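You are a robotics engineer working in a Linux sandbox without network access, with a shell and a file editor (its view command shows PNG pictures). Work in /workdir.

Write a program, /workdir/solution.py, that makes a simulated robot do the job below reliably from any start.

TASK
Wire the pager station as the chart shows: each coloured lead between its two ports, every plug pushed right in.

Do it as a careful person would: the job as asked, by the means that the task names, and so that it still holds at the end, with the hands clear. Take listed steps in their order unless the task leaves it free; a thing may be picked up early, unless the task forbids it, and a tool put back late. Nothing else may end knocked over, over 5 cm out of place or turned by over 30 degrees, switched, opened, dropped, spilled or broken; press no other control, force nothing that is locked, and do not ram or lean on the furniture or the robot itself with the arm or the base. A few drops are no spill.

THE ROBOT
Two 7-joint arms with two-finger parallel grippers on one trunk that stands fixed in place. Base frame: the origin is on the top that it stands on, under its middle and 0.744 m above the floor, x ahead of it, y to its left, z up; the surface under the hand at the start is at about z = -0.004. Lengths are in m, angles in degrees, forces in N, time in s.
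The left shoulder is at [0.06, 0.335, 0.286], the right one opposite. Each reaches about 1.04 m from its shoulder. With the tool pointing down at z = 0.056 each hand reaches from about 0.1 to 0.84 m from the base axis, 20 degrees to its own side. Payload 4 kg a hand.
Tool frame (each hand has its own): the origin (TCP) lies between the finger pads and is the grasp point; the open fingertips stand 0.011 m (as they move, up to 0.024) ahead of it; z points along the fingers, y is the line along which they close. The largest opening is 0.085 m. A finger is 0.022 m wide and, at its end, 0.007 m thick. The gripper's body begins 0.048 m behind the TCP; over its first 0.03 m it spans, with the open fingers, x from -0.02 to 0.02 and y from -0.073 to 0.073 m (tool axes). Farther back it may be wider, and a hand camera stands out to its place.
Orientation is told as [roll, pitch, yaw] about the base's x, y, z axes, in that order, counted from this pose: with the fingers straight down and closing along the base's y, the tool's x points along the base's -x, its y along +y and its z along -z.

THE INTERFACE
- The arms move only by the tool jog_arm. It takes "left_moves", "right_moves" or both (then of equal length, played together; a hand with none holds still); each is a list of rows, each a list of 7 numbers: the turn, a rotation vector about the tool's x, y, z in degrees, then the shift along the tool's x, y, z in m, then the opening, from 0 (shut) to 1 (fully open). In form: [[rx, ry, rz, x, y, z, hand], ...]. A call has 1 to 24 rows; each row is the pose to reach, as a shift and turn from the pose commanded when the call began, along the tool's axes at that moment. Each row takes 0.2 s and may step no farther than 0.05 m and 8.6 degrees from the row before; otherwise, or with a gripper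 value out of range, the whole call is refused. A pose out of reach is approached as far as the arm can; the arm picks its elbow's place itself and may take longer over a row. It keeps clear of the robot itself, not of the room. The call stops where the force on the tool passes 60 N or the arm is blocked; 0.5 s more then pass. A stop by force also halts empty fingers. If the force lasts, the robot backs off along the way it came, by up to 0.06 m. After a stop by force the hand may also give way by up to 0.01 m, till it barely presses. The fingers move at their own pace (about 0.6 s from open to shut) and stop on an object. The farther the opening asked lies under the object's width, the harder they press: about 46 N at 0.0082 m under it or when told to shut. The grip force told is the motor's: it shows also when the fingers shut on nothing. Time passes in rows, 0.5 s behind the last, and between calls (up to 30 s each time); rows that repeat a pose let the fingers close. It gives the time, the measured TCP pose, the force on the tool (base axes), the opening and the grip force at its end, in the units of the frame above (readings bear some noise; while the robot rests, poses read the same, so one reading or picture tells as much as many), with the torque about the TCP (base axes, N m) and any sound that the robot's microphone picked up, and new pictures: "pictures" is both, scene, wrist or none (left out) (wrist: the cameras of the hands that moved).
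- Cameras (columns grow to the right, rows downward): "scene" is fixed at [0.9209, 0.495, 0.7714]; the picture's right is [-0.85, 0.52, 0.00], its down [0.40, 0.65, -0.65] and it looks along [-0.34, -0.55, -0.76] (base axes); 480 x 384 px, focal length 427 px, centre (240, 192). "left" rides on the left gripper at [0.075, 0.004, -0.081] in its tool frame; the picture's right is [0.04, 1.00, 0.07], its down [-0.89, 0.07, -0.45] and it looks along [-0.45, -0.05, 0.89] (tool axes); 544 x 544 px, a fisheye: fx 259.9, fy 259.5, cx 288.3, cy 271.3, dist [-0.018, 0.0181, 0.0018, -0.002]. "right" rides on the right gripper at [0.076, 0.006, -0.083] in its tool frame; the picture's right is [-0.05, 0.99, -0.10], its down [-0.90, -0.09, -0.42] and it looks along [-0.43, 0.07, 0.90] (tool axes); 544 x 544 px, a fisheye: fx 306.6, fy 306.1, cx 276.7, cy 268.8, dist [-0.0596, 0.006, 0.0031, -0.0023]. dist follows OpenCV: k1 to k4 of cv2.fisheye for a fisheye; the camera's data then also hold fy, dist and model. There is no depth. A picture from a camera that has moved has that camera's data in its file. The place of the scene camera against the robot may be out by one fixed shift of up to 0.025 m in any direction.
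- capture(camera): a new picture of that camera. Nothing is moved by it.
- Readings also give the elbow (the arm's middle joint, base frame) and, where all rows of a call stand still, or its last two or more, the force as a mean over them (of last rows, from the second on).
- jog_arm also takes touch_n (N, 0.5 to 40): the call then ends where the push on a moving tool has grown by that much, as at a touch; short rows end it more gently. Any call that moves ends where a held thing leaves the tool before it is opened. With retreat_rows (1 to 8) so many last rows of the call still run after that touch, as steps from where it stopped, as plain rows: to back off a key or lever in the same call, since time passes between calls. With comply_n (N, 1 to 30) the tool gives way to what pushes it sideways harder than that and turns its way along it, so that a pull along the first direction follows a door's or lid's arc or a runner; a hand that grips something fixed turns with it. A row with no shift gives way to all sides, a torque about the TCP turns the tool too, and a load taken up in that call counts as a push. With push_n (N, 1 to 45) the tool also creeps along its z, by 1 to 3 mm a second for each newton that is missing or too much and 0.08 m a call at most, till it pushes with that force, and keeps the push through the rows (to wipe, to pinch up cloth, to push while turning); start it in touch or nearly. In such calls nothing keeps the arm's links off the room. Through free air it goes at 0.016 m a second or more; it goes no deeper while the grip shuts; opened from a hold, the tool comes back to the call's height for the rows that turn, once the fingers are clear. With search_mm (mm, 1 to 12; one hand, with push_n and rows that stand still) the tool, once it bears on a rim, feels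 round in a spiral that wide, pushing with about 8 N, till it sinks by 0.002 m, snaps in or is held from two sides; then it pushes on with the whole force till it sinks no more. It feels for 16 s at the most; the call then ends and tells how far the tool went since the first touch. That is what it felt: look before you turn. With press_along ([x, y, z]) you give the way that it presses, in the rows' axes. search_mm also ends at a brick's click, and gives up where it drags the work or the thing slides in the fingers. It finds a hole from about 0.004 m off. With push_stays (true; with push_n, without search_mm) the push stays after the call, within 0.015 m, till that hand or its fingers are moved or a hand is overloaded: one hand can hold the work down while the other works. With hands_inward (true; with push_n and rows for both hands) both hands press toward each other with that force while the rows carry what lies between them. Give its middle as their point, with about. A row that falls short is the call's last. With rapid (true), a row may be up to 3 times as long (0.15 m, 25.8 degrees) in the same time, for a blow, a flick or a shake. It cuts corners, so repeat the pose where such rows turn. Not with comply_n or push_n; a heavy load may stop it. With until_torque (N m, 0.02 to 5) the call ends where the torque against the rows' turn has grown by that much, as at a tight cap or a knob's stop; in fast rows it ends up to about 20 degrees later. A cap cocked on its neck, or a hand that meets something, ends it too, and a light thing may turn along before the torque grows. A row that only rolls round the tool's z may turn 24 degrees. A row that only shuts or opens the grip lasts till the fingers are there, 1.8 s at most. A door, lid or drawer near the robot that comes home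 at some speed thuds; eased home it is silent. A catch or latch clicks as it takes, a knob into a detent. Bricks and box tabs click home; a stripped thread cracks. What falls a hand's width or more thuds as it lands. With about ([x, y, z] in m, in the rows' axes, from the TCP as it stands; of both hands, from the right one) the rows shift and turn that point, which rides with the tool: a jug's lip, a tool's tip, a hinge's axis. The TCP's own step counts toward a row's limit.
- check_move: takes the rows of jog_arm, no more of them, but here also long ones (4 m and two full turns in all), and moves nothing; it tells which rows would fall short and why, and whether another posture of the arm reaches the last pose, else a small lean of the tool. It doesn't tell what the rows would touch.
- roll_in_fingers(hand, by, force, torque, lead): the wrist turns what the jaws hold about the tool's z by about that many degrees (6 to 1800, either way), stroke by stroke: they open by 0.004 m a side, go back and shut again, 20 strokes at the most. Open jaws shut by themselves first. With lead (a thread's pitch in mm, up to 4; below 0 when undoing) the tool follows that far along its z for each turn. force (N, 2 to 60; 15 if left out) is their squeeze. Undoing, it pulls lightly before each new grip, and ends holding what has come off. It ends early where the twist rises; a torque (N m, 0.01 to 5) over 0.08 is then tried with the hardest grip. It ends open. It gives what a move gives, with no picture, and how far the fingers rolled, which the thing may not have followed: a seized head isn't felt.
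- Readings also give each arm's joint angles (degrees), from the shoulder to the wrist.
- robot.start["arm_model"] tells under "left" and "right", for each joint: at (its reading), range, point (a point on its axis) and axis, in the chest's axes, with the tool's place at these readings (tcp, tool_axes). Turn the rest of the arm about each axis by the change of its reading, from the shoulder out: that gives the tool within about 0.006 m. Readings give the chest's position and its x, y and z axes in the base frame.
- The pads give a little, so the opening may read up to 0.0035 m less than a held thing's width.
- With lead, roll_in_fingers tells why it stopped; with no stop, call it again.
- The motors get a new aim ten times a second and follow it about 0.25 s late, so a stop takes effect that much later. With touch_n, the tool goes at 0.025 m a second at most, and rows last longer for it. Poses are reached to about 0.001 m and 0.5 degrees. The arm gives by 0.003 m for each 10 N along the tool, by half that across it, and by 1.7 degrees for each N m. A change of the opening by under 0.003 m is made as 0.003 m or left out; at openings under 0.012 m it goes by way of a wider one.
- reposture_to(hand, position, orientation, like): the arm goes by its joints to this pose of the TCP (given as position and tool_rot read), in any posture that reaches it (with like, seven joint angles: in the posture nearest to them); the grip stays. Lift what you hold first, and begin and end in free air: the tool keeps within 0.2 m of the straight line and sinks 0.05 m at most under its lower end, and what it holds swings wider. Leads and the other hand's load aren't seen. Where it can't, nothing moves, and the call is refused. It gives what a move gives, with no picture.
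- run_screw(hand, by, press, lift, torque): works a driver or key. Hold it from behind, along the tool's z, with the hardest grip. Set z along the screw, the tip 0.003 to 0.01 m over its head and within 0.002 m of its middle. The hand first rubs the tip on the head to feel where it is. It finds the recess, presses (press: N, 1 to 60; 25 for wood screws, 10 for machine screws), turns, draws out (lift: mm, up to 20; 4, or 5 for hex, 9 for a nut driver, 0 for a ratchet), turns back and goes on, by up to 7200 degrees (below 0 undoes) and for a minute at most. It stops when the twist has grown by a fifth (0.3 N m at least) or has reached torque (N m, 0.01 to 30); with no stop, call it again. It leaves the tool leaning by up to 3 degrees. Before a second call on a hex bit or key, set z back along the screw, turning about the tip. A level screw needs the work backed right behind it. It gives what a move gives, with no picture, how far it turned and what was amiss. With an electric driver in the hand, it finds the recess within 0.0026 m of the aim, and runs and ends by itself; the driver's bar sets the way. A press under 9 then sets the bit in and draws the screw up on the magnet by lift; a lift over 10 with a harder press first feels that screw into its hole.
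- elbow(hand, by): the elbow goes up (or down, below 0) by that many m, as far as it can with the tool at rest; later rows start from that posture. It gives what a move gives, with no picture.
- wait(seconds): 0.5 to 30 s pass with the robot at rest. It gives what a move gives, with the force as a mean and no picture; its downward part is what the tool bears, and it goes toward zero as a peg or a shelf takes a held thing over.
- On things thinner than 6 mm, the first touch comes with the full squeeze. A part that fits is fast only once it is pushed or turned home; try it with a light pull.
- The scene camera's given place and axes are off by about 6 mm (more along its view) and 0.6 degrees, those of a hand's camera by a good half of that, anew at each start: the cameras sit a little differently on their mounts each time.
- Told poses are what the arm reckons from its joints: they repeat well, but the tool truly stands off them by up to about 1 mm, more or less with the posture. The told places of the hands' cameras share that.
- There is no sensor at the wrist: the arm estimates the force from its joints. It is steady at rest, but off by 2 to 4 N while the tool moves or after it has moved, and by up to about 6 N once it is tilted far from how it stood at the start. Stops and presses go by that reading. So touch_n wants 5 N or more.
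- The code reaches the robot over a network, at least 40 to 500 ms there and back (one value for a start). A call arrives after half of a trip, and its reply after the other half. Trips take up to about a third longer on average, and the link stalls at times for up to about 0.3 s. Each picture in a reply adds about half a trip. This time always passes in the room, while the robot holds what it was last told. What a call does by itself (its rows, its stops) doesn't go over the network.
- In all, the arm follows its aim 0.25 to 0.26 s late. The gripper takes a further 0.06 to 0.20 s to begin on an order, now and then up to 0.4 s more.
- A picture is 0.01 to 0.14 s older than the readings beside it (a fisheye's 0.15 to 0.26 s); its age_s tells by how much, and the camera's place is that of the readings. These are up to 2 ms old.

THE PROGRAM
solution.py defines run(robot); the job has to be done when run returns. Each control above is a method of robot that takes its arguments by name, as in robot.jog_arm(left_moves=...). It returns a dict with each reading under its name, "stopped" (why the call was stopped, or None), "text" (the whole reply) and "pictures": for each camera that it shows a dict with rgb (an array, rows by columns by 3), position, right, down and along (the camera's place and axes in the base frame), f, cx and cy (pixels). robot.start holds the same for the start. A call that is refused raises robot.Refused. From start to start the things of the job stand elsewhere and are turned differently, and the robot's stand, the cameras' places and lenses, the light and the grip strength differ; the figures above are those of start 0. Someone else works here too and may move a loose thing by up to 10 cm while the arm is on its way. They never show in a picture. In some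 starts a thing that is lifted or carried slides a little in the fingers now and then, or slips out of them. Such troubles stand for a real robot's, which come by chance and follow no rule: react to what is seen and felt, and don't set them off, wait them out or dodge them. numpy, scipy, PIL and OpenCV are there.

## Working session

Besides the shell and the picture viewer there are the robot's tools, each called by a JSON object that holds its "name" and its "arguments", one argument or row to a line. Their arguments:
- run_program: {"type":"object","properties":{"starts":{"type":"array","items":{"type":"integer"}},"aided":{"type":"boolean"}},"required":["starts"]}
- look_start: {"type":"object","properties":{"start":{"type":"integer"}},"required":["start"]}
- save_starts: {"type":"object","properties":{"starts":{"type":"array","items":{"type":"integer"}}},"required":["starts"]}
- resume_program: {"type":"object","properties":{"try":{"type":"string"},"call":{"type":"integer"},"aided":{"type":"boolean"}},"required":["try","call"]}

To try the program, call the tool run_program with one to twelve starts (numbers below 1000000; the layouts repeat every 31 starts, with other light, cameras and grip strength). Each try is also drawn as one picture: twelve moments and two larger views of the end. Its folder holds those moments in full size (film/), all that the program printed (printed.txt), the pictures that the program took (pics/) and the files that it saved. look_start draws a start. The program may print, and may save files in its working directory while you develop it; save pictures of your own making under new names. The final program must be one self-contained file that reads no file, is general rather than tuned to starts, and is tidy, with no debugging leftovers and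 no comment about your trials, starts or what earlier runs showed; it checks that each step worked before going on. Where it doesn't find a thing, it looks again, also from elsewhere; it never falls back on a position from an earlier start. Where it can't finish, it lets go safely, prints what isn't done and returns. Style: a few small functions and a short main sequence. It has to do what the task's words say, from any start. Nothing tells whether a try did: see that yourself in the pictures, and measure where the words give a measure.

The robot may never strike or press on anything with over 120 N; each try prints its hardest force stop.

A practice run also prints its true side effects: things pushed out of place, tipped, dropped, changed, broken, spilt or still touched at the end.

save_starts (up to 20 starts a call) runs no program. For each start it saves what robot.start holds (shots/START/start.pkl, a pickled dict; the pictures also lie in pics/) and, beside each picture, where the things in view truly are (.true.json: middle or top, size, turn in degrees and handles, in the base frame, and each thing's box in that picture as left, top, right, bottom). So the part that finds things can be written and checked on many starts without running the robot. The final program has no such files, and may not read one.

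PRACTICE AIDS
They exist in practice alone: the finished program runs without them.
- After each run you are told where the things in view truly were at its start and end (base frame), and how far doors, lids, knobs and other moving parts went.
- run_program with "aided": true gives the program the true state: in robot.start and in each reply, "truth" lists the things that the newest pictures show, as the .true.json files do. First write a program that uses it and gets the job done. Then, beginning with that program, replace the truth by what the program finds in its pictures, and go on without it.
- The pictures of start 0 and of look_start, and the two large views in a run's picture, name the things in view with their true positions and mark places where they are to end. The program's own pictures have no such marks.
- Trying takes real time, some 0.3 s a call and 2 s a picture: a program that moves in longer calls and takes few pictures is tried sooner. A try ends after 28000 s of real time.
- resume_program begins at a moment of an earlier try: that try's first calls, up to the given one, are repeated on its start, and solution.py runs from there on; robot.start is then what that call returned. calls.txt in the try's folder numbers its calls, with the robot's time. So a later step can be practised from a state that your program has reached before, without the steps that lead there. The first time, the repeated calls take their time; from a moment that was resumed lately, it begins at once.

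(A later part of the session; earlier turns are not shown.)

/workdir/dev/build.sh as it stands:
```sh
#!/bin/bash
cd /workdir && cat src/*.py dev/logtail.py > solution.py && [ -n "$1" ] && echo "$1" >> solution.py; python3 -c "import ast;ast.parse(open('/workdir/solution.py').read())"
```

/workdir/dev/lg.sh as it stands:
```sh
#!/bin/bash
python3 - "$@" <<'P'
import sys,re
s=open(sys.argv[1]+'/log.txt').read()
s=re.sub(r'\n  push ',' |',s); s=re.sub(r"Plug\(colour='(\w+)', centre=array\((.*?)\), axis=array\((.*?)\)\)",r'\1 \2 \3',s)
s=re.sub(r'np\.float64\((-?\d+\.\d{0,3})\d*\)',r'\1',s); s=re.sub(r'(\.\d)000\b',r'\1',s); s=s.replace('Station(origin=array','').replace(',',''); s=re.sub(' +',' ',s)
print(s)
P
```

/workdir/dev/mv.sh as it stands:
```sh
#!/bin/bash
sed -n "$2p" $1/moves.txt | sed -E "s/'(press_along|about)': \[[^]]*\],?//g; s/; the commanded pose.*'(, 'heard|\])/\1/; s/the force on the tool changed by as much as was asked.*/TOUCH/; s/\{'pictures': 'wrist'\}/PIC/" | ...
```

```bash
cd /workdir; for s in 86 27; do head -5 runs/025_start$s/moves.txt | cut -c1-170; tail -3 runs/025_start$s/moves.txt | cut -c1-170; done; cut -c1-5 runs/024_start74/states.txt | tr '\n' ' '; echo; cut -c1-4 runs/024_start90/states.txt | tr '\n' ' '; dev/build.sh "ROUNDS=25"
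```

```text
1 t=5.5 l n=24 [0.5354 0.2173 0.3003] err=[-0.5  0.5  0.5] [-0.7, 3.7, 172.9] F=[-3.3 -0.3  2.4] w=0.0851 J=[14 23  0 79  1 74 -7]  
2 t=6.4 l n=1 [0.5408 0.2194 0.2994] err=[ 0.8 -0.6 -0.6] [0.4, 4.0, 179.9] F=[-3.   0.5  1.7] w=0.0851 J=[ 14  23   1  79   0  74 -13]  
3 t=8.3 r n=6 [ 0.5605 -0.3347  0.4057] err=[ 0.5  0.3 -0.3] [0.2, 0.3, 0.0] F=[-0.4 -0.2  1.1] w=0.0851 J=[147 -43  97  54  46 111 153]  
4 t=18.8 r n=4 [ 0.539  -0.2203  0.3004] err=[-1.  -0.3  0.4] [0.2, 4.0, -180.0] F=[-1.5 -1.1  1. ] w=0.0851 J=[ 13  23   0  79   1  74 -14]  
5 t=19.8 l n=1 [0.5407 0.2196 0.2998] err=[-0.1  0.2  0.4] [0.3, 4.0, 179.8] F=[-3.1  0.   1.6] w=0.0851 J=[ 14  23   1  79   0  74 -13] {'pictures': 'wrist'} 
63 t=177.1 r n=1 [ 0.507  -0.1186  0.0471] err=[ 0.1  0.1 -0.1] [0.7, -1.0, -176.0] F=[ 0.8 -1.8  1.3] w=0.0268 J=[ 18  45 -12  94  12  44 -32]  
64 t=179.8 l n=6 [0.4405 0.0514 0.1515] err=[ -0.7  -2.4 -21.3] [20.1, 0.0, -176.0] F=[-1.1 -0.3  1.5] w=0.0 J=[ 18  27 -10 108 -22  37 -13]  
65 t=181.7 r n=6 [ 0.5088 -0.1165  0.1682] err=[-0.3  0.4 -5. ] [0.6, -1.7, -176.0] F=[ 0.3 -1.6 -0.4] w=0.0268 J=[ 17  35 -14  86   9  62 -28]  
1 t=5.5 r n=24 [ 0.5358 -0.2169  0.2991] err=[-0.1 -0.1  0.3] [0.2, 3.7, -172.8] F=[-0.8 -1.8 -1.7] w=0.0853 J=[15 23  2 80  0 74 -6]  
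2 t=6.7 r n=2 [ 0.54   -0.2199  0.3001] err=[0.  0.1 0.1] [0.3, 4.0, -179.9] F=[-2.  -1.4 -1.8] w=0.0853 J=[ 16  23   4  79   0  74 -12]  
3 t=8.5 l n=5 [0.5596 0.3355 0.4055] err=[-0.4  0.5 -0.5] [-0.3, 0.2, 0.1] F=[ 1.2 -1.4 -0.5] w=0.0853 J=[147 -46  90  55  51 114 150]  
4 t=19.1 l n=4 [0.5392 0.2194 0.3001] err=[-0.8 -0.6  0.1] [-0.1, 4.0, 179.8] F=[ 0.4 -0.1  0.1] w=0.0853 J=[ 12  23  -2  79   2  74 -14]  
5 t=20.1 l n=1 [0.5395 0.2199 0.3002] err=[0.3 0.5 0.1] [0.0, 4.0, 179.8] F=[0.4 0.1 0.1] w=0.0853 J=[ 12  23  -2  79   2  74 -14] {'pictures': 'wrist'} 
58 t=168.2 l n=1 [0.457  0.2077 0.0486] err=[ 1.5  0.1 -0.4] [0.4, -0.5, -172.5] F=[ 1.1 -1.4 -1.1] w=0.0276 J=[  8  38 -13 111  13  33 -37]  
59 t=170.4 l n=6 [0.4582 0.2088 0.1753] err=[0.2 0.1 0.4] [0.4, -0.4, -172.5] F=[ 0.9 -1.  -0.4] w=0.0276 J=[  4  24 -17 103   8  54 -32]  
60 t=172.4 r n=6 [ 0.4352 -0.0562  0.1544] err=[ -1.3   0.5 -21. ] [-20.4, 0.2, -172.6] F=[-1.  -0.3 -2. ] w=0.0 J=[ 14  28 -12 106 -20  42  -3]  
0 {'h 61 {' 89 {' 134 { 163 { 187 { 241 { 271 { 294 { 337 { 368 { 384 { 404 { 436 { 458 { 477 { 496 { 524 { 555 { 587 { 610 { 644 { 676 { 
0 {' 56 { 83 { 114  128  161  184  239  269  304  333  349  370  389  408  427  444  481  509  
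```

View /workdir/runs/025_start86/film.png

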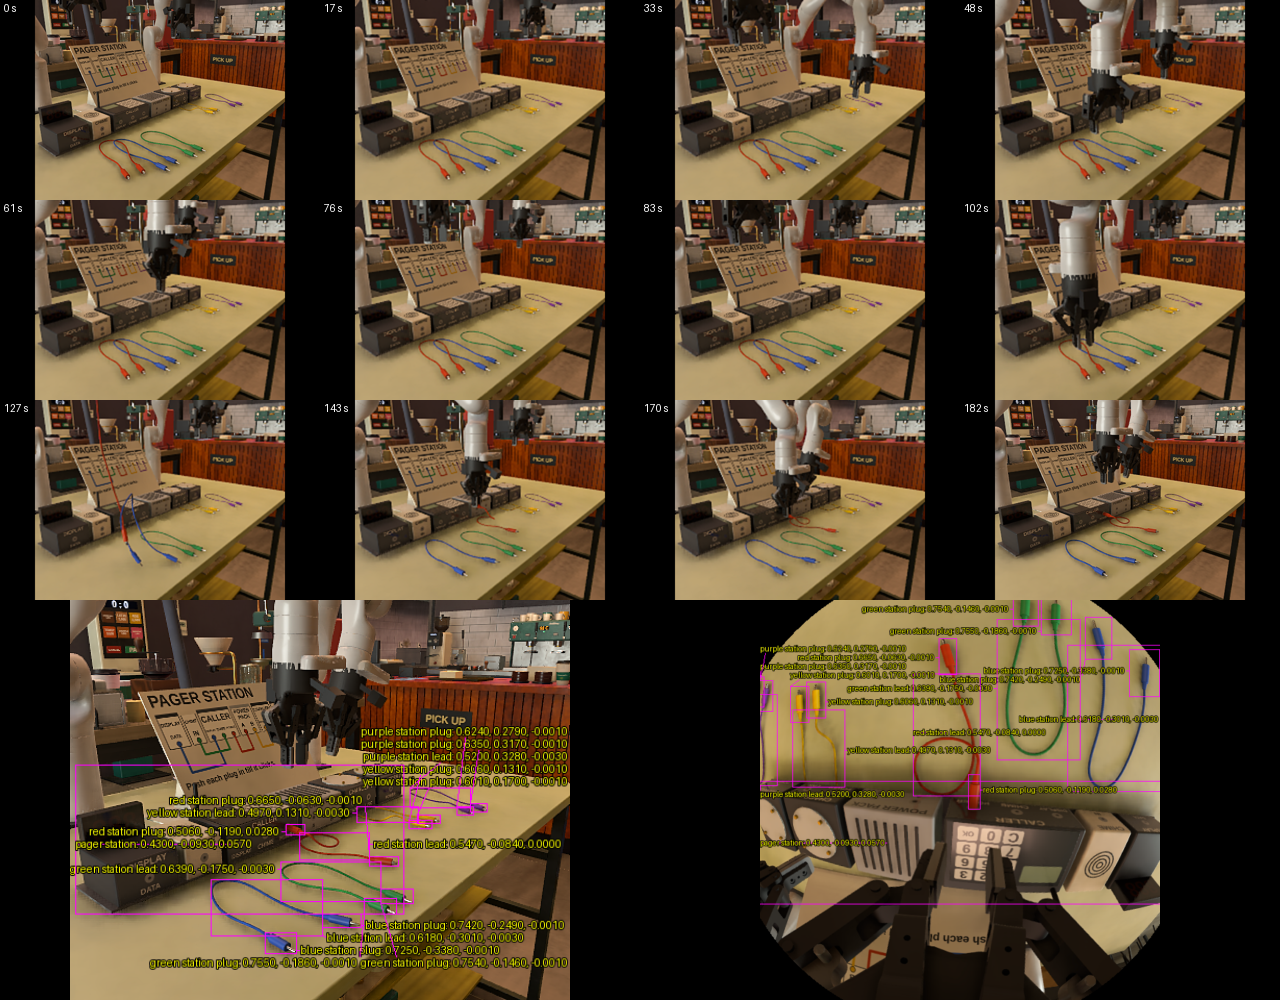

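{"name": "run_program", "arguments": {
  "starts": [100,101,102,103,104,105,106,107,108,109,110,111]
}}

```text
start 100: the program ran to its end; ended at 883 s after 338 calls; force stops 0; side effects: none; picture: runs/026_start100/film.png
truly, at the start (base frame, m): blue station lead middle [0.629, -0.283, -0.001]; blue station plug middle [0.738, -0.249, -0.002], turned -84.0 degrees; blue station plug middle [0.74, -0.287, -0.002], turned -89.0 degrees; green station lead middle [0.599, -0.133, -0.004]; green station plug middle [0.717, -0.131, -0.002], turned 79.0 degrees; green station plug middle [0.71, -0.171, -0.002], turned 79.0 degrees; red station lead middle [0.676, -0.355, 0.011]; red station plug middle [0.757, -0.322, -0.002], turned -90.0 degrees; red station plug middle [0.757, -0.361, -0.002], turned -89.0 degrees; yellow station lead middle [0.609, 0.102, -0.003]; yellow station plug middle [0.72, 0.133, -0.002], turned -85.0 degrees; yellow station plug middle [0.724, 0.093, -0.002], turned -85.0 degrees; purple station lead middle [0.596, 0.259, -0.003]; purple station plug middle [0.692, 0.325, -0.002], turned -65.0 degrees; purple station plug middle [0.709, 0.289, -0.002], turned -64.0 degrees; pager station middle [0.427, -0.045, 0.055], turned 93.0 degrees
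truly, at the end (base frame, m): blue station lead middle [0.598, -0.253, 0.018]; blue station plug middle [0.503, -0.18, 0.027], turned -87.0 degrees; blue station plug middle [0.511, -0.344, 0.027], turned 93.0 degrees; green station lead middle [0.613, -0.175, 0.005]; green station plug middle [0.506, -0.252, 0.027], turned -89.0 degrees; green station plug middle [0.501, -0.126, 0.027], turned -88.0 degrees; red station lead middle [0.579, -0.023, 0.024]; red station plug middle [0.501, -0.073, 0.028], turned 92.0 degrees; red station plug middle [0.498, -0.003, 0.027], turned 95.0 degrees; yellow station lead middle [0.574, 0.039, 0.018]; yellow station plug middle [0.492, 0.12, 0.027], turned 93.0 degrees; yellow station plug middle [0.495, 0.052, 0.027], turned -87.0 degrees; purple station lead middle [0.529, 0.163, 0.009]; purple station plug middle [0.486, 0.261, 0.027], turned 94.0 degrees; purple station plug middle [0.49, 0.175, 0.027], turned -86.0 degrees; pager station middle [0.427, -0.045, 0.055], turned 93.0 degrees
t 882.8 calls 338 | 338 882.8000 All leads are plugged in.

start 101: the program ran to its end; ended at 1003 s after 397 calls; force stops 0; side effects: none; picture: runs/026_start101/film.png
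truly, at the start (base frame, m): blue station lead middle [0.559, -0.302, -0.001]; blue station plug middle [0.674, -0.273, 0.001], turned -86.0 degrees; blue station plug middle [0.677, -0.312, 0.001], turned -86.0 degrees; green station lead middle [0.65, -0.117, 0.003]; green station plug middle [0.749, -0.062, 0.001], turned 105.0 degrees; green station plug middle [0.759, -0.098, 0.001], turned -75.0 degrees; red station lead middle [0.635, -0.312, -0.001]; red station plug middle [0.75, -0.305, 0.001], turned -94.0 degrees; red station plug middle [0.748, -0.345, 0.001], turned -94.0 degrees; yellow station lead middle [0.599, 0.178, -0.002]; yellow station plug middle [0.712, 0.148, 0.001], turned 65.0 degrees; yellow station plug middle [0.695, 0.11, 0.001], turned 65.0 degrees; purple station lead middle [0.543, 0.225, -0.001]; purple station plug middle [0.659, 0.231, 0.001], turned 86.0 degrees; purple station plug middle [0.655, 0.191, 0.001], turned 85.0 degrees; wiring chart middle [0.235, 0.001, 0.128], turned 95.0 degrees
truly, at the end (base frame, m): blue station lead middle [0.547, -0.26, 0.02]; blue station plug middle [0.511, -0.181, 0.03], turned 89.0 degrees; blue station plug middle [0.509, -0.35, 0.031], turned 89.0 degrees; green station lead middle [0.616, -0.184, 0.02]; green station plug middle [0.51, -0.256, 0.031], turned 89.0 degrees; green station plug middle [0.512, -0.127, 0.031], turned 89.0 degrees; red station lead middle [0.624, -0.051, 0.009]; red station plug middle [0.515, -0.072, 0.031], turned 90.0 degrees; red station plug middle [0.516, -0.001, 0.031], turned -117.0 degrees; yellow station lead middle [0.614, 0.131, 0.022]; yellow station plug middle [0.516, 0.055, 0.031], turned 89.0 degrees; yellow station plug middle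 [0.517, 0.125, 0.031], turned -90.0 degrees; purple station lead middle [0.615, 0.197, 0.02]; purple station plug middle [0.519, 0.269, 0.031], turned 88.0 degrees; purple station plug middle [0.518, 0.181, 0.031], turned -89.0 degrees; pager station middle [0.441, -0.04, 0.059], turned 89.0 degrees
t 1002.8 calls 397 | 397 1002.8000 All leads are plugged in.

start 102: the program ran to its end; ended at 956 s after 364 calls; force stops 0; side effects: none; picture: runs/026_start102/film.png
truly, at the start (base frame, m): blue station lead middle [0.467, -0.274, 0.0]; blue station plug middle [0.582, -0.248, 0.002], turned 93.0 degrees; blue station plug middle [0.583, -0.288, 0.002], turned 92.0 degrees; green station lead middle [0.566, -0.193, -0.001]; green station plug middle [0.685, -0.202, 0.001], turned 72.0 degrees; green station plug middle [0.672, -0.242, 0.002], turned 72.0 degrees; red station lead middle [0.545, -0.321, 0.0]; red station plug middle [0.662, -0.312, 0.001], turned 81.0 degrees; red station plug middle [0.655, -0.352, 0.001], turned 81.0 degrees; yellow station lead middle [0.606, 0.262, -0.001]; yellow station plug middle [0.705, 0.201, 0.002], turned -133.0 degrees; yellow station plug middle [0.678, 0.172, 0.002], turned -133.0 degrees; purple station lead middle [0.659, 0.305, 0.0]; purple station plug middle [0.774, 0.31, 0.001], turned -95.0 degrees; purple station plug middle [0.77, 0.27, 0.001], turned -95.0 degrees; pager station middle [0.434, 0.032, 0.058], turned 74.0 degrees
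truly, at the end (base frame, m): blue station lead middle [0.542, -0.224, 0.013]; blue station plug middle [0.413, -0.275, 0.03], turned -107.0 degrees; blue station plug middle [0.46, -0.119, 0.03], turned -108.0 degrees; green station lead middle [0.49, -0.102, 0.01]; green station plug middle [0.475, -0.068, 0.03], turned 73.0 degrees; green station plug middle [0.439, -0.188, 0.03], turned -107.0 degrees; red station lead middle [0.521, -0.022, 0.006]; red station plug middle [0.492, -0.018, 0.031], turned -105.0 degrees; red station plug middle [0.512, 0.048, 0.03], turned 71.0 degrees; yellow station lead middle [0.645, 0.114, 0.01]; yellow station plug middle [0.527, 0.1, 0.03], turned 80.0 degrees; yellow station plug middle [0.547, 0.165, 0.03], turned 73.0 degrees; purple station lead middle [0.683, 0.238, 0.016]; purple station plug middle [0.562, 0.217, 0.03], turned 73.0 degrees; purple station plug middle [0.587, 0.298, 0.03], turned 73.0 degrees; pager station middle [0.432, 0.032, 0.058], turned 73.0 degrees
t 956.0 calls 364 | 364 956.0000 All leads are plugged in.

start 103: the program ran to its end; ended at 1014 s after 437 calls; force stops 0; side effects: none; picture: runs/026_start103/film.png
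truly, at the start (base frame, m): blue station lead middle [0.594, -0.309, 0.022]; blue station plug middle [0.692, -0.304, 0.005], turned 78.0 degrees; blue station plug middle [0.684, -0.343, 0.005], turned -101.0 degrees; green station lead middle [0.48, -0.161, 0.002]; green station plug middle [0.584, -0.216, 0.005], turned -127.0 degrees; green station plug middle [0.561, -0.247, 0.005], turned -125.0 degrees; red station lead middle [0.559, -0.392, 0.003]; red station plug middle [0.674, -0.381, 0.005], turned 83.0 degrees; red station plug middle [0.669, -0.422, 0.005], turned 83.0 degrees; yellow station lead middle [0.647, 0.034, 0.002]; yellow station plug middle [0.763, 0.036, 0.005], turned 78.0 degrees; yellow station plug middle [0.755, -0.004, 0.005], turned 78.0 degrees; purple station lead middle [0.675, 0.144, 0.002]; purple station plug middle [0.789, 0.123, 0.005], turned 66.0 degrees; purple station plug middle [0.773, 0.086, 0.005], turned 67.0 degrees; pager station middle [0.447, 0.031, 0.061], turned 79.0 degrees
truly, at the end (base frame, m): blue station lead middle [0.556, -0.201, 0.03]; blue station plug middle [0.461, -0.272, 0.034], turned -100.0 degrees; blue station plug middle [0.489, -0.113, 0.033], turned 80.0 degrees; green station lead middle [0.527, -0.086, 0.017]; green station plug middle [0.498, -0.061, 0.034], turned 80.0 degrees; green station plug middle [0.477, -0.183, 0.033], turned 81.0 degrees; red station lead middle [0.61, 0.038, 0.015]; red station plug middle [0.509, -0.01, 0.034], turned -101.0 degrees; red station plug middle [0.521, 0.057, 0.033], turned -101.0 degrees; yellow station lead middle [0.63, 0.167, 0.019]; yellow station plug middle [0.542, 0.176, 0.034], turned 79.0 degrees; yellow station plug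 middle [0.531, 0.11, 0.033], turned 81.0 degrees; purple station lead middle [0.647, 0.29, 0.019]; purple station plug middle [0.566, 0.312, 0.034], turned 77.0 degrees; purple station plug middle [0.551, 0.229, 0.033], turned 80.0 degrees; pager station middle [0.445, 0.032, 0.061], turned 80.0 degrees
t 1014.4 calls 436 | 284 671.3000 a cord may be caught with the purple plug. | 436 1014.4000 All leads are plugged in.

start 104: the program ran to its end; ended at 1096 s after 453 calls; force stops 0; side effects: none; picture: runs/026_start104/film.png
truly, at the start (base frame, m): blue station lead middle [0.586, -0.3, 0.009]; blue station plug middle [0.636, -0.291, 0.001], turned 80.0 degrees; blue station plug middle [0.629, -0.329, 0.001], turned 78.0 degrees; green station lead middle [0.541, -0.163, -0.002]; green station plug middle [0.651, -0.12, 0.001], turned 101.0 degrees; green station plug middle [0.658, -0.159, 0.001], turned 101.0 degrees; red station lead middle [0.489, -0.38, -0.002]; red station plug middle [0.604, -0.367, 0.001], turned -92.0 degrees; red station plug middle [0.603, -0.406, 0.001], turned -91.0 degrees; yellow station lead middle [0.613, 0.212, 0.001]; yellow station plug middle [0.718, 0.167, 0.001], turned -121.0 degrees; yellow station plug middle [0.698, 0.133, 0.001], turned -121.0 degrees; purple station lead middle [0.627, 0.239, -0.001]; purple station plug middle [0.736, 0.28, 0.001], turned 99.0 degrees; purple station plug middle [0.743, 0.241, 0.001], turned 99.0 degrees; pager station middle [0.39, -0.014, 0.058], turned 80.0 degrees
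truly, at the end (base frame, m): blue station lead middle [0.468, -0.25, 0.031]; blue station plug middle [0.436, -0.162, 0.03], turned -99.0 degrees; blue station plug middle [0.408, -0.325, 0.03], turned 82.0 degrees; green station lead middle [0.484, -0.191, 0.009]; green station plug middle [0.445, -0.109, 0.03], turned -100.0 degrees; green station plug middle [0.423, -0.234, 0.03], turned 79.0 degrees; red station lead middle [0.482, -0.063, 0.006]; red station plug middle [0.456, -0.056, 0.03], turned 80.0 degrees; red station plug middle [0.468, 0.013, 0.03], turned -98.0 degrees; yellow station lead middle [0.576, 0.135, 0.02]; yellow station plug middle [0.477, 0.067, 0.03], turned -96.0 degrees; yellow station plug middle [0.489, 0.134, 0.03], turned 79.0 degrees; purple station lead middle [0.525, 0.17, 0.011]; purple station plug middle [0.512, 0.274, 0.03], turned -105.0 degrees; purple station plug middle [0.498, 0.189, 0.03], turned 81.0 degrees; pager station middle [0.39, -0.014, 0.058], turned 80.0 degrees
t 1095.9 calls 453 | 453 1095.9000 All leads are plugged in.

start 105: the program ran to its end; ended at 981 s after 364 calls; force stops 0; side effects: none; picture: runs/026_start105/film.png
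truly, at the start (base frame, m): blue station lead middle [0.526, -0.104, 0.001]; blue station plug middle [0.638, -0.07, 0.004], turned 97.0 degrees; blue station plug middle [0.642, -0.11, 0.004], turned 96.0 degrees; green station lead middle [0.603, -0.111, 0.002]; green station plug middle [0.705, -0.058, 0.003], turned -67.0 degrees; green station plug middle [0.721, -0.095, 0.003], turned -66.0 degrees; red station lead middle [0.685, -0.342, 0.001]; red station plug middle [0.751, -0.247, 0.004], turned 132.0 degrees; red station plug middle [0.779, -0.277, 0.004], turned 132.0 degrees; yellow station lead middle [0.516, 0.167, 0.001]; yellow station plug middle [0.623, 0.209, 0.004], turned -77.0 degrees; yellow station plug middle [0.632, 0.171, 0.004], turned -76.0 degrees; purple station lead middle [0.508, 0.352, 0.001]; purple station plug middle [0.612, 0.396, 0.004], turned -78.0 degrees; purple station plug middle [0.62, 0.357, 0.004], turned -87.0 degrees; pager station middle [0.433, 0.006, 0.059], turned 93.0 degrees
truly, at the end (base frame, m): blue station lead middle [0.599, -0.201, 0.016]; blue station plug middle [0.507, -0.123, 0.032], turned -87.0 degrees; blue station plug middle [0.513, -0.281, 0.032], turned -88.0 degrees; green station lead middle [0.602, -0.131, 0.01]; green station plug middle [0.505, -0.072, 0.032], turned 93.0 degrees; green station plug middle [0.51, -0.192, 0.032], turned 94.0 degrees; red station lead middle [0.607, -0.011, 0.025]; red station plug middle [0.504, -0.021, 0.032], turned -87.0 degrees; red station plug middle [0.501, 0.046, 0.032], turned 91.0 degrees; yellow station lead middle [0.606, 0.119, 0.015]; yellow station plug middle [0.499, 0.098, 0.031], turned -97.0 degrees; yellow station plug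 middle [0.496, 0.164, 0.032], turned 91.0 degrees; purple station lead middle [0.587, 0.249, 0.012]; purple station plug middle [0.49, 0.299, 0.032], turned 92.0 degrees; purple station plug middle [0.494, 0.217, 0.032], turned 96.0 degrees; pager station middle [0.434, 0.006, 0.058], turned 93.0 degrees
t 980.8 calls 364 | 364 980.8000 All leads are plugged in.

start 106: the program ran to its end; ended at 852 s after 363 calls; force stops 0; side effects: none; picture: runs/026_start106/film.png
truly, at the start (base frame, m): blue station lead middle [0.514, -0.226, -0.005]; blue station plug middle [0.632, -0.228, -0.001], turned -163.0 degrees; blue station plug middle [0.621, -0.28, -0.004], turned 79.0 degrees; green station lead middle [0.595, -0.253, -0.006]; green station plug middle [0.707, -0.216, -0.004], turned 98.0 degrees; green station plug middle [0.712, -0.256, -0.004], turned 98.0 degrees; red station lead middle [0.573, -0.42, 0.002]; red station plug middle [0.632, -0.38, -0.004], turned -92.0 degrees; red station plug middle [0.63, -0.42, -0.004], turned -92.0 degrees; yellow station lead middle [0.615, 0.135, 0.002]; yellow station plug middle [0.715, 0.094, -0.004], turned 52.0 degrees; yellow station plug middle [0.692, 0.064, -0.004], turned -128.0 degrees; purple station lead middle [0.673, 0.262, -0.006]; purple station plug middle [0.773, 0.207, -0.004], turned -127.0 degrees; purple station plug middle [0.749, 0.175, -0.004], turned -127.0 degrees; pager station middle [0.434, -0.027, 0.051], turned 78.0 degrees
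truly, at the end (base frame, m): blue station lead middle [0.513, -0.274, 0.001]; blue station plug middle [0.471, -0.168, 0.024], turned 79.0 degrees; blue station plug middle [0.439, -0.323, 0.024], turned -103.0 degrees; green station lead middle [0.546, -0.218, 0.005]; green station plug middle [0.481, -0.118, 0.024], turned -102.0 degrees; green station plug middle [0.457, -0.236, 0.024], turned 79.0 degrees; red station lead middle [0.561, -0.027, 0.016]; red station plug middle [0.493, -0.069, 0.024], turned 78.0 degrees; red station plug middle [0.507, -0.003, 0.024], turned 80.0 degrees; yellow station lead middle [0.625, 0.07, 0.017]; yellow station plug middle [0.517, 0.048, 0.024], turned 80.0 degrees; yellow station plug middle [0.531, 0.112, 0.024], turned 79.0 degrees; purple station lead middle [0.657, 0.193, 0.005]; purple station plug middle [0.541, 0.163, 0.024], turned 80.0 degrees; purple station plug middle [0.557, 0.244, 0.024], turned 78.0 degrees; pager station middle [0.432, -0.026, 0.051], turned 78.0 degrees
t 852.2 calls 362 | 362 852.2000 All leads are plugged in.

start 107: the program ran to its end; ended at 1193 s after 482 calls; force stops 0; side effects: none; picture: runs/026_start107/film.png
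truly, at the start (base frame, m): blue station lead middle [0.583, -0.161, 0.002]; blue station plug middle [0.696, -0.128, 0.004], turned 124.0 degrees; blue station plug middle [0.7, -0.169, 0.004], turned 99.0 degrees; green station lead middle [0.665, -0.148, 0.001]; green station plug middle [0.757, -0.072, 0.003], turned -61.0 degrees; green station plug middle [0.776, -0.107, 0.003], turned -61.0 degrees; red station lead middle [0.62, -0.29, 0.002]; red station plug middle [0.731, -0.255, 0.003], turned 97.0 degrees; red station plug middle [0.735, -0.295, 0.003], turned 97.0 degrees; yellow station lead middle [0.562, 0.149, 0.001]; yellow station plug middle [0.646, 0.229, 0.004], turned -56.0 degrees; yellow station plug middle [0.668, 0.197, 0.003], turned -55.0 degrees; purple station lead middle [0.618, 0.283, 0.001]; purple station plug middle [0.711, 0.354, 0.004], turned 115.0 degrees; purple station plug middle [0.728, 0.317, 0.003], turned 115.0 degrees; pager station middle [0.453, -0.008, 0.061], turned 98.0 degrees
truly, at the end (base frame, m): blue station lead middle [0.636, -0.21, 0.013]; blue station plug middle [0.542, -0.135, 0.033], turned 99.0 degrees; blue station plug middle [0.567, -0.301, 0.033], turned -85.0 degrees; green station lead middle [0.63, -0.135, 0.012]; green station plug middle [0.534, -0.082, 0.033], turned -82.0 degrees; green station plug middle [0.553, -0.208, 0.033], turned -82.0 degrees; red station lead middle [0.63, 0.032, 0.013]; red station plug middle [0.528, -0.028, 0.033], turned -81.0 degrees; red station plug middle [0.517, 0.042, 0.033], turned -84.0 degrees; yellow station lead middle [0.604, 0.132, 0.015]; yellow station plug middle [0.498, 0.166, 0.033], turned -59.0 degrees; yellow station plug middle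 [0.509, 0.097, 0.033], turned 102.0 degrees; purple station lead middle [0.531, 0.21, 0.016]; purple station plug middle [0.476, 0.307, 0.033], turned -86.0 degrees; purple station plug middle [0.49, 0.221, 0.033], turned 99.0 degrees; pager station middle [0.45, -0.008, 0.061], turned 99.0 degrees
t 1192.8 calls 482 | 325 835.7000 the right hand did not get to its place. | 420 1058.3000 a cord may be caught with the blue plug. | 482 1192.8000 All leads are plugged in.

start 108: the program ran to its end; ended at 1076 s after 440 calls; force stops 0; side effects: none; picture: runs/026_start108/film.png
truly, at the start (base frame, m): blue station lead middle [0.57, -0.31, 0.0]; blue station plug middle [0.688, -0.306, -0.001], turned 78.0 degrees; blue station plug middle [0.68, -0.345, -0.001], turned 79.0 degrees; green station lead middle [0.619, -0.224, -0.001]; green station plug middle [0.705, -0.219, -0.001], turned 71.0 degrees; green station plug middle [0.692, -0.257, -0.001], turned -109.0 degrees; red station lead middle [0.511, -0.351, -0.003]; red station plug middle [0.623, -0.379, -0.001], turned 64.0 degrees; red station plug middle [0.605, -0.415, -0.001], turned 64.0 degrees; yellow station lead middle [0.647, 0.081, 0.012]; yellow station plug middle [0.745, 0.088, -0.001], turned 73.0 degrees; yellow station plug middle [0.734, 0.05, -0.001], turned -106.0 degrees; purple station lead middle [0.695, 0.274, 0.003]; purple station plug middle [0.805, 0.267, -0.001], turned -106.0 degrees; purple station plug middle [0.795, 0.23, -0.001], turned -109.0 degrees; pager station middle [0.447, -0.041, 0.055], turned 76.0 degrees
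truly, at the end (base frame, m): blue station lead middle [0.507, -0.294, 0.023]; blue station plug middle [0.481, -0.189, 0.028], turned -104.0 degrees; blue station plug middle [0.442, -0.346, 0.028], turned 76.0 degrees; green station lead middle [0.556, -0.23, 0.013]; green station plug middle [0.494, -0.138, 0.028], turned -105.0 degrees; green station plug middle [0.464, -0.258, 0.028], turned 77.0 degrees; red station lead middle [0.602, -0.019, 0.024]; red station plug middle [0.525, -0.021, 0.028], turned 75.0 degrees; red station plug middle [0.509, -0.087, 0.028], turned -105.0 degrees; yellow station lead middle [0.634, 0.033, 0.018]; yellow station plug middle [0.555, 0.096, 0.028], turned 75.0 degrees; yellow station plug middle [0.538, 0.031, 0.028], turned -103.0 degrees; purple station lead middle [0.672, 0.152, 0.016]; purple station plug middle [0.588, 0.23, 0.028], turned 77.0 degrees; purple station plug middle [0.568, 0.149, 0.028], turned -101.0 degrees; pager station middle [0.447, -0.041, 0.055], turned 76.0 degrees
t 1075.6 calls 440 | 18 36.0000 the station is not to be seen. | 105 251.7000 a cord may be caught with the purple plug. | 124 292.2000 a cord may be caught with the purple plug. | 440 1075.6000 All leads are plugged in.

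start 109: the program ran to its end; ended at 949 s after 358 calls; force stops 0; side effects: none; picture: runs/026_start109/film.png
truly, at the start (base frame, m): blue station lead middle [0.613, -0.16, 0.001]; blue station plug middle [0.728, -0.137, 0.003], turned -85.0 degrees; blue station plug middle [0.731, -0.177, 0.003], turned -85.0 degrees; green station lead middle [0.597, -0.019, 0.001]; green station plug middle [0.713, 0.0, 0.003], turned 86.0 degrees; green station plug middle [0.711, -0.041, 0.003], turned 87.0 degrees; red station lead middle [0.592, -0.275, 0.001]; red station plug middle [0.698, -0.229, 0.003], turned 101.0 degrees; red station plug middle [0.706, -0.269, 0.003], turned 101.0 degrees; yellow station lead middle [0.538, 0.225, 0.001]; yellow station plug middle [0.631, 0.294, 0.003], turned 115.0 degrees; yellow station plug middle [0.648, 0.257, 0.003], turned 115.0 degrees; purple station lead middle [0.587, 0.385, 0.001]; purple station plug middle [0.695, 0.423, 0.003], turned -80.0 degrees; purple station plug middle [0.702, 0.385, 0.003], turned -80.0 degrees; pager station middle [0.417, 0.074, 0.059], turned 96.0 degrees
truly, at the end (base frame, m): blue station lead middle [0.532, -0.113, 0.018]; blue station plug middle [0.499, -0.054, 0.032], turned -84.0 degrees; blue station plug middle [0.516, -0.216, 0.032], turned 96.0 degrees; green station lead middle [0.599, -0.062, 0.024]; green station plug middle [0.506, -0.125, 0.032], turned -84.0 degrees; green station plug middle [0.494, -0.002, 0.032], turned 95.0 degrees; red station lead middle [0.596, 0.095, 0.013]; red station plug middle [0.49, 0.051, 0.032], turned -84.0 degrees; red station plug middle [0.483, 0.119, 0.032], turned -85.0 degrees; yellow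 station lead middle [0.545, 0.15, 0.021]; yellow station plug middle [0.471, 0.24, 0.032], turned -86.0 degrees; yellow station plug middle [0.478, 0.173, 0.032], turned 96.0 degrees; purple station lead middle [0.559, 0.326, 0.014]; purple station plug middle [0.457, 0.378, 0.032], turned 106.0 degrees; purple station plug middle [0.465, 0.293, 0.032], turned 96.0 degrees; pager station middle [0.416, 0.074, 0.059], turned 96.0 degrees
t 948.4 calls 358 | 358 948.4000 All leads are plugged in.

start 110: the program ran to its end; ended at 962 s after 353 calls; force stops 0; side effects: none; picture: runs/026_start110/film.png
truly, at the start (base frame, m): blue station lead middle [0.643, -0.234, 0.0]; blue station plug middle [0.756, -0.197, 0.0], turned 95.0 degrees; blue station plug middle [0.76, -0.236, 0.0], turned 95.0 degrees; green station lead middle [0.526, -0.107, -0.002]; green station plug middle [0.641, -0.133, 0.0], turned 68.0 degrees; green station plug middle [0.626, -0.17, 0.0], turned 68.0 degrees; red station lead middle [0.586, -0.296, -0.002]; red station plug middle [0.702, -0.29, 0.0], turned 81.0 degrees; red station plug middle [0.696, -0.33, 0.0], turned 81.0 degrees; yellow station lead middle [0.524, 0.18, -0.003]; yellow station plug middle [0.639, 0.195, 0.0], turned -92.0 degrees; yellow station plug middle [0.637, 0.157, 0.0], turned -92.0 degrees; purple station lead middle [0.624, 0.281, -0.003]; purple station plug middle [0.738, 0.26, 0.0], turned -108.0 degrees; purple station plug middle [0.725, 0.222, 0.0], turned -110.0 degrees; wiring chart middle [0.22, 0.027, 0.127], turned 103.0 degrees
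truly, at the end (base frame, m): blue station lead middle [0.612, -0.254, 0.017]; blue station plug middle [0.516, -0.17, 0.03], turned -85.0 degrees; blue station plug middle [0.531, -0.337, 0.03], turned -85.0 degrees; green station lead middle [0.627, -0.161, 0.01]; green station plug middle [0.523, -0.244, 0.03], turned -86.0 degrees; green station plug middle [0.512, -0.116, 0.03], turned -85.0 degrees; red station lead middle [0.537, 0.021, 0.018]; red station plug middle [0.503, 0.01, 0.03], turned 95.0 degrees; red station plug middle [0.509, -0.061, 0.03], turned -86.0 degrees; yellow station lead middle [0.514, 0.123, 0.007]; yellow station plug middle [0.498, 0.065, 0.03], turned -83.0 degrees; yellow station plug middle [0.492, 0.134, 0.031], turned 89.0 degrees; purple station lead middle [0.58, 0.249, 0.008]; purple station plug middle [0.478, 0.278, 0.03], turned 95.0 degrees; purple station plug middle [0.486, 0.19, 0.03], turned 96.0 degrees; pager station middle [0.433, -0.036, 0.058], turned 95.0 degrees
t 961.2 calls 353 | 353 961.2000 All leads are plugged in.

start 111: the program ran to its end; ended at 1035 s after 419 calls; force stops 0; side effects: none; picture: runs/026_start111/film.png
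truly, at the start (base frame, m): blue station lead middle [0.624, -0.181, 0.0]; blue station plug middle [0.739, -0.148, 0.0], turned 91.0 degrees; blue station plug middle [0.74, -0.19, -0.001], turned 91.0 degrees; green station lead middle [0.536, -0.143, -0.003]; green station plug middle [0.641, -0.089, 0.0], turned 107.0 degrees; green station plug middle [0.653, -0.127, 0.0], turned 107.0 degrees; red station lead middle [0.573, -0.24, -0.003]; red station plug middle [0.69, -0.228, -0.001], turned 83.0 degrees; red station plug middle [0.684, -0.269, 0.0], turned 83.0 degrees; yellow station lead middle [0.561, 0.309, -0.003]; yellow station plug middle [0.67, 0.27, 0.0], turned 61.0 degrees; yellow station plug middle [0.65, 0.235, 0.0], turned 60.0 degrees; purple station lead middle [0.641, 0.399, 0.009]; purple station plug middle [0.753, 0.395, -0.001], turned -95.0 degrees; purple station plug middle [0.749, 0.355, -0.001], turned -95.0 degrees; pager station middle [0.442, 0.094, 0.058], turned 88.0 degrees
truly, at the end (base frame, m): blue station lead middle [0.556, -0.1, 0.012]; blue station plug middle [0.506, -0.048, 0.029], turned -93.0 degrees; blue station plug middle [0.5, -0.215, 0.029], turned -92.0 degrees; green station lead middle [0.595, -0.069, 0.01]; green station plug middle [0.504, -0.121, 0.029], turned -92.0 degrees; green station plug middle [0.508, 0.006, 0.029], turned 86.0 degrees; red station lead middle [0.604, 0.13, 0.007]; red station plug middle [0.512, 0.061, 0.029], turned -92.0 degrees; red station plug middle [0.515, 0.131, 0.029], turned -93.0 degrees; yellow station lead middle [0.626, 0.208, 0.022]; yellow station plug middle [0.516, 0.187, 0.029], turned -91.0 degrees; yellow station plug middle [0.519, 0.256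, 0.029], turned -90.0 degrees; purple station lead middle [0.597, 0.31, 0.022]; purple station plug middle [0.524, 0.398, 0.029], turned 87.0 degrees; purple station plug middle [0.521, 0.312, 0.029], turned -90.0 degrees; pager station middle [0.44, 0.094, 0.057], turned 88.0 degrees
t 1035.0 calls 419 | 419 1035.0000 All leads are plugged in.
```

```bash
cd /workdir; ls runs/026_start100 runs/026_start100/film | head -50; ls runs/026_start100/pics | head -5
```

```text
runs/026_start100:
calls.txt
film
film.png
log.txt
moves.txt
pics
printed.txt
solution.py
states.txt
views.pkl

runs/026_start100/film:
00_0s.png
01_28s.png
02_68s.png
03_100s.png
04_146s.png
05_187s.png
06_254s.png
07_337s.png
08_440s.png
09_545s.png
10_711s.png
11_883s.png
000_left.json
000_left.png
000_right.json
000_right.png
000_scene.json
```

```bash
cd /workdir; dev/lg.sh runs/026_start108 | head -12 | cut -c1-200; dev/mv.sh runs/026_start108 1,26 150; dev/lg.sh runs/026_start107 | grep -B8 -A6 "PRINT 325" | cut -c1-200; dev/mv.sh runs/026_start107 319,327 220
```

```text
survey n 18 t 36.0 ([ 0.5045 -0.0515 0. ]) yaw=-13.877 scale=0.969) []
PRINT 18 36.0 Looking again: the station is not to be seen.
survey n 22 t 44.7 ([ 0.5069 -0.0531 0. ]) yaw=-13.882 scale=0.966) []
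calib left [-0.7808 -2.0484 -3.347 ] -0.0065
calib right [-0.0872 -0.2039 -2.3484] -0.0075
chart 1.3 0.9859848 0.0039 178 199
survey n 43 t 99.9 ([ 0.5032 -0.0534 -0.007 ]) yaw=-13.815 scale=0.990) []
filled [0.0 0.0 0.0 0.0 0.0 0.0 0.0 0.0 0.0 0.0]
waiting [4 5]
==== choose (purple [ 0.7961 0.2272 -0.0014] [ 0.9397 -0.342 0. ] 9) cpu 2.2
fit purple [ 0.7945 0.2301 -0.0005] [ 0.9538 -0.2994 0.0239] 0.7295
clutter [0.0 0.0]
1 r n=24 [ 0.5375 -0.2215 0.3005] err=[-0. 0.1 -0.3] [0.4, 3.6, -172.8] F=[-0.4 0.3 2.2] w=0.0852  
2 r n=2 [ 0.5401 -0.2199 0.2998] err=[ 0.1 0.1 -0.2] [0.2, 4.2, 179.9] F=[-1. -0.6 2.4] w=0.0852  
3 l n=24 [0.5322 0.2317 0.3027] err=[-0.1 -0.5 -0.1] [0.7, 3.8, -172.9] F=[-0.4 1.7 -0.2] w=0.0852  
4 l n=1 [0.5399 0.2194 0.3007] err=[-0.1 -0.6 0.7] [-0.3, 3.9, 179.9] F=[-0.5 1.8 0.2] w=0.0852  
5 l n=1 [0.5396 0.2198 0.3004] err=[-0.3 0.4 -0.3] [-0.2, 3.9, -179.9] F=[-0.2 2. 0.4] w=0.0852  PIC 
6 r n=1 [ 0.5401 -0.2199 0.3 ] err=[0. 0. 0.2] [0.2, 4.3, 180.0] F=[-1.1 -0.6 2.4] w=0.0852  PIC 
7 l n=1 [0.5407 0.2203 0.2993] err=[ 0.7 0.3 -0.7] [-0.2, 3.9, -179.9] F=[-0.1 2.6 0.8] w=0.0852  
8 r n=1 [ 0.54 -0.22 0.3 ] err=[0. 0. 0.] [-0.3, 4.1, 179.9] F=[-0.9 -0.2 2.1] w=0.0852  
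9 l n=1 [0.5406 0.2202 0.2993] err=[-0.1 -0.1 0. ] [-0.2, 3.9, -179.9] F=[-0.1 2.5 0.8] w=0.0852  PIC 
10 r n=1 [ 0.5401 -0.22 0.3 ] err=[0.1 0. 0. ] [-0.3, 4.1, 179.9] F=[-0.8 -0.2 2. ] w=0.0852  PIC 
11 r n=2 [ 0.5698 -0.2703 0.2997] err=[-0.2 -0.3 -0.3] [0.2, 3.7, -180.0] F=[-1.8 -0.6 1. ] w=0.0852  
12 l n=2 [0.5707 0.2705 0.2999] err=[ 0.7 0.5 -0.1] [0.3, 4.0, -179.9] F=[-0.2 1.3 0.2] w=0.0852  
13 l n=1 [0.5705 0.2701 0.2999] err=[-0.2 -0.4 0. ] [0.2, 4.1, -179.9] F=[0.2 1.3 0.3] w=0.0852  PIC 
14 r n=1 [ 0.5698 -0.2702 0.3001] err=[0. 0.1 0.4] [0.3, 3.8, -180.0] F=[-1.6 -0.5 1.4] w=0.0852  PIC 
15 l n=4 [0.4887 0.1704 0.3005] err=[-1.3 0.4 0.5] [0.2, 4.2, 179.7] F=[2. 2.1 0.4] w=0.0852  
16 r n=4 [ 0.4896 -0.1694 0.3003] err=[-0.4 0.6 0.3] [-0.3, 4.2, 180.0] F=[ 0.2 -1.4 1.4] w=0.0852  
17 l n=1 [0.4891 0.1708 0.3004] err=[ 0.4 0.4 -0.1] [0.2, 4.1, 179.7] F=[1.9 2.1 0.3] w=0.0852  PIC 
18 r n=1 [ 0.4898 -0.1703 0.3001] err=[ 0.2 -0.9 -0.2] [-0.3, 4.1, 179.9] F=[ 0.2 -1.5 1.2] w=0.0852  PIC 
19 r n=3 [ 0.5285 -0.2757 0.292 ] err=[-0.2 1.4 1.3] [0.1, 4.0, 166.4] F=[-1.2 -1.4 0.2] w=0.0852  
20 l n=4 [0.6313 0.1366 0.2895] err=[ 0.4 -0.3 -1.2] [0.0, 3.5, 166.1] F=[-0.1 2.7 2.6] w=0.0852  
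21 l n=1 [0.6309 0.1368 0.2899] err=[-0.4 0.2 0.4] [-0.1, 3.7, 166.2] F=[-1. 1.2 0.6] w=0.0852  PIC 
22 r n=1 [ 0.5291 -0.277 0.291 ] err=[ 0.6 -1.3 -1. ] [0.1, 3.9, 166.4] F=[-1.7 -1.2 0.6] w=0.0852  PIC 
23 l n=6 [0.724 0.0928 0.0887] err=[ 1.9 -0. 1.7] [0.0, 6.2, 166.1] F=[-0.8 1.3 0.7] w=0.0852  
24 l n=1 [0.7239 0.0929 0.0884] err=[-0.1 0.1 -0.3] [0.0, 6.1, 166.1] F=[-0.8 1.3 0.6] w=0.0852  PIC 
25 l n=2 [0.682 0.1579 0.0997] err=[-0.6 -0.4 -0.3] [0.0, 0.1, 165.9] F=[0.7 1.5 0.5] w=0.0852  
26 l n=2 [0.6826 0.1578 0.0498] err=[ 0. -0.5 -0.2] [0.0, -0.2, 166.4] F=[ 0.6 0.6 -0.6] w=0.0  
port 8 [ 2.2509 -0.3727 0. ]
snap True 1 [ 1.8 -1.5 -0.3]
survey n 316 t 812.2 ([ 0.5089 0.0011 -0.0026]) yaw=8.078 scale=1.024) [1 3 4 5 6 7 8 9]
filled [0.0 1.0 0.1 1.0 1.0 0.99 1.0 1.0 1.0 1.0]
waiting []
==== choose (blue [ 0.6787 -0.1551 0.0032] [-1. 0. 0.] 2) cpu 0.5
fit blue [ 0.6969 -0.1721 0.0008] [ 0.9889 0.1353 -0.0621] 0.6718
clutter [0.078 0.231]
PRINT 325 835.7 Looking again: the right hand did not get to its place.
survey n 331 t 847.9 ([ 0.5096 0.0016 -0.0026]) yaw=8.160 scale=1.025) [1 3 4 5 6 7 8 9]
filled [0.0 1.0 0.03 1.0 1.0 1.0 1.0 1.0 1.0 1.0]
waiting []
==== choose (blue [ 0.6796 -0.1543 0.0032] [-1. 0. 0.] 2) cpu 0.4
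fit blue [ 0.6968 -0.1717 0.0004] [ 0.9867 0.1439 -0.0753] 0.6685
clutter [0.106 0.106]
319 r n=3 [ 0.6839 -0.1557 0.093 ] err=[ 0.2 -0.6 -0.2] [0.1, -0.1, -180.0] F=[-0.4 -0.8 -2.3] w=0.085  
320 r n=1 [ 0.6839 -0.1557 0.093 ] err=[0. 0. 0.] [0.1, -0.1, -180.0] F=[-0.5 -0.8 -2.3] w=0.085  PIC 
321 r n=24 [ 0.7111 -0.1682 0.098 ] err=[-0.4 0.5 0.6] [0.1, -0.3, -6.9] F=[-0.9 -1.4 -2.4] w=0.0207  
322 r n=3 [ 0.7133 -0.1691 0.0977] err=[-0.5 0.7 -0.1] [-0.2, 0.1, 8.1] F=[-0.4 -2. -2.6] w=0.0207  
323 r n=2 [ 0.7144 -0.1704 0.0422] err=[ 0.6 -0.6 -0.6] [-0.2, 0.1, 7.5] F=[ 0.1 -0.9 -1.2] w=0.0207  {'touch_n': 8} 
324 r n=1 [ 0.7133 -0.1698 0.0425] err=[-0.5 0. -0.3] [0.1, -0.3, 8.1] F=[ 1. -1.6 -2. ] w=0.0207  {'touch_n': 8} 
325 r n=5 [ 0.7133 -0.1686 0.0324] err=[-0.5 1.2 9.6] [0.6, 0.1, 7.5] F=[-0.6 -1.3 -1. ] w=0.0207  {'touch_n': 8} ["stopped in row 5 (right hand): TOUCH
326 r n=6 [ 0.7137 -0.1699 0.1775] err=[-0. 0.2 -0.1] [0.2, 0.2, 7.5] F=[-0.2 -2.2 -3.1] w=0.0207  
327 r n=24 [ 0.6623 -0.2539 0.2992] err=[ 0.8 -0.5 -0.4] [0.6, 4.0, -164.7] F=[-0.5 -1.3 -2.9] w=0.0207  
```

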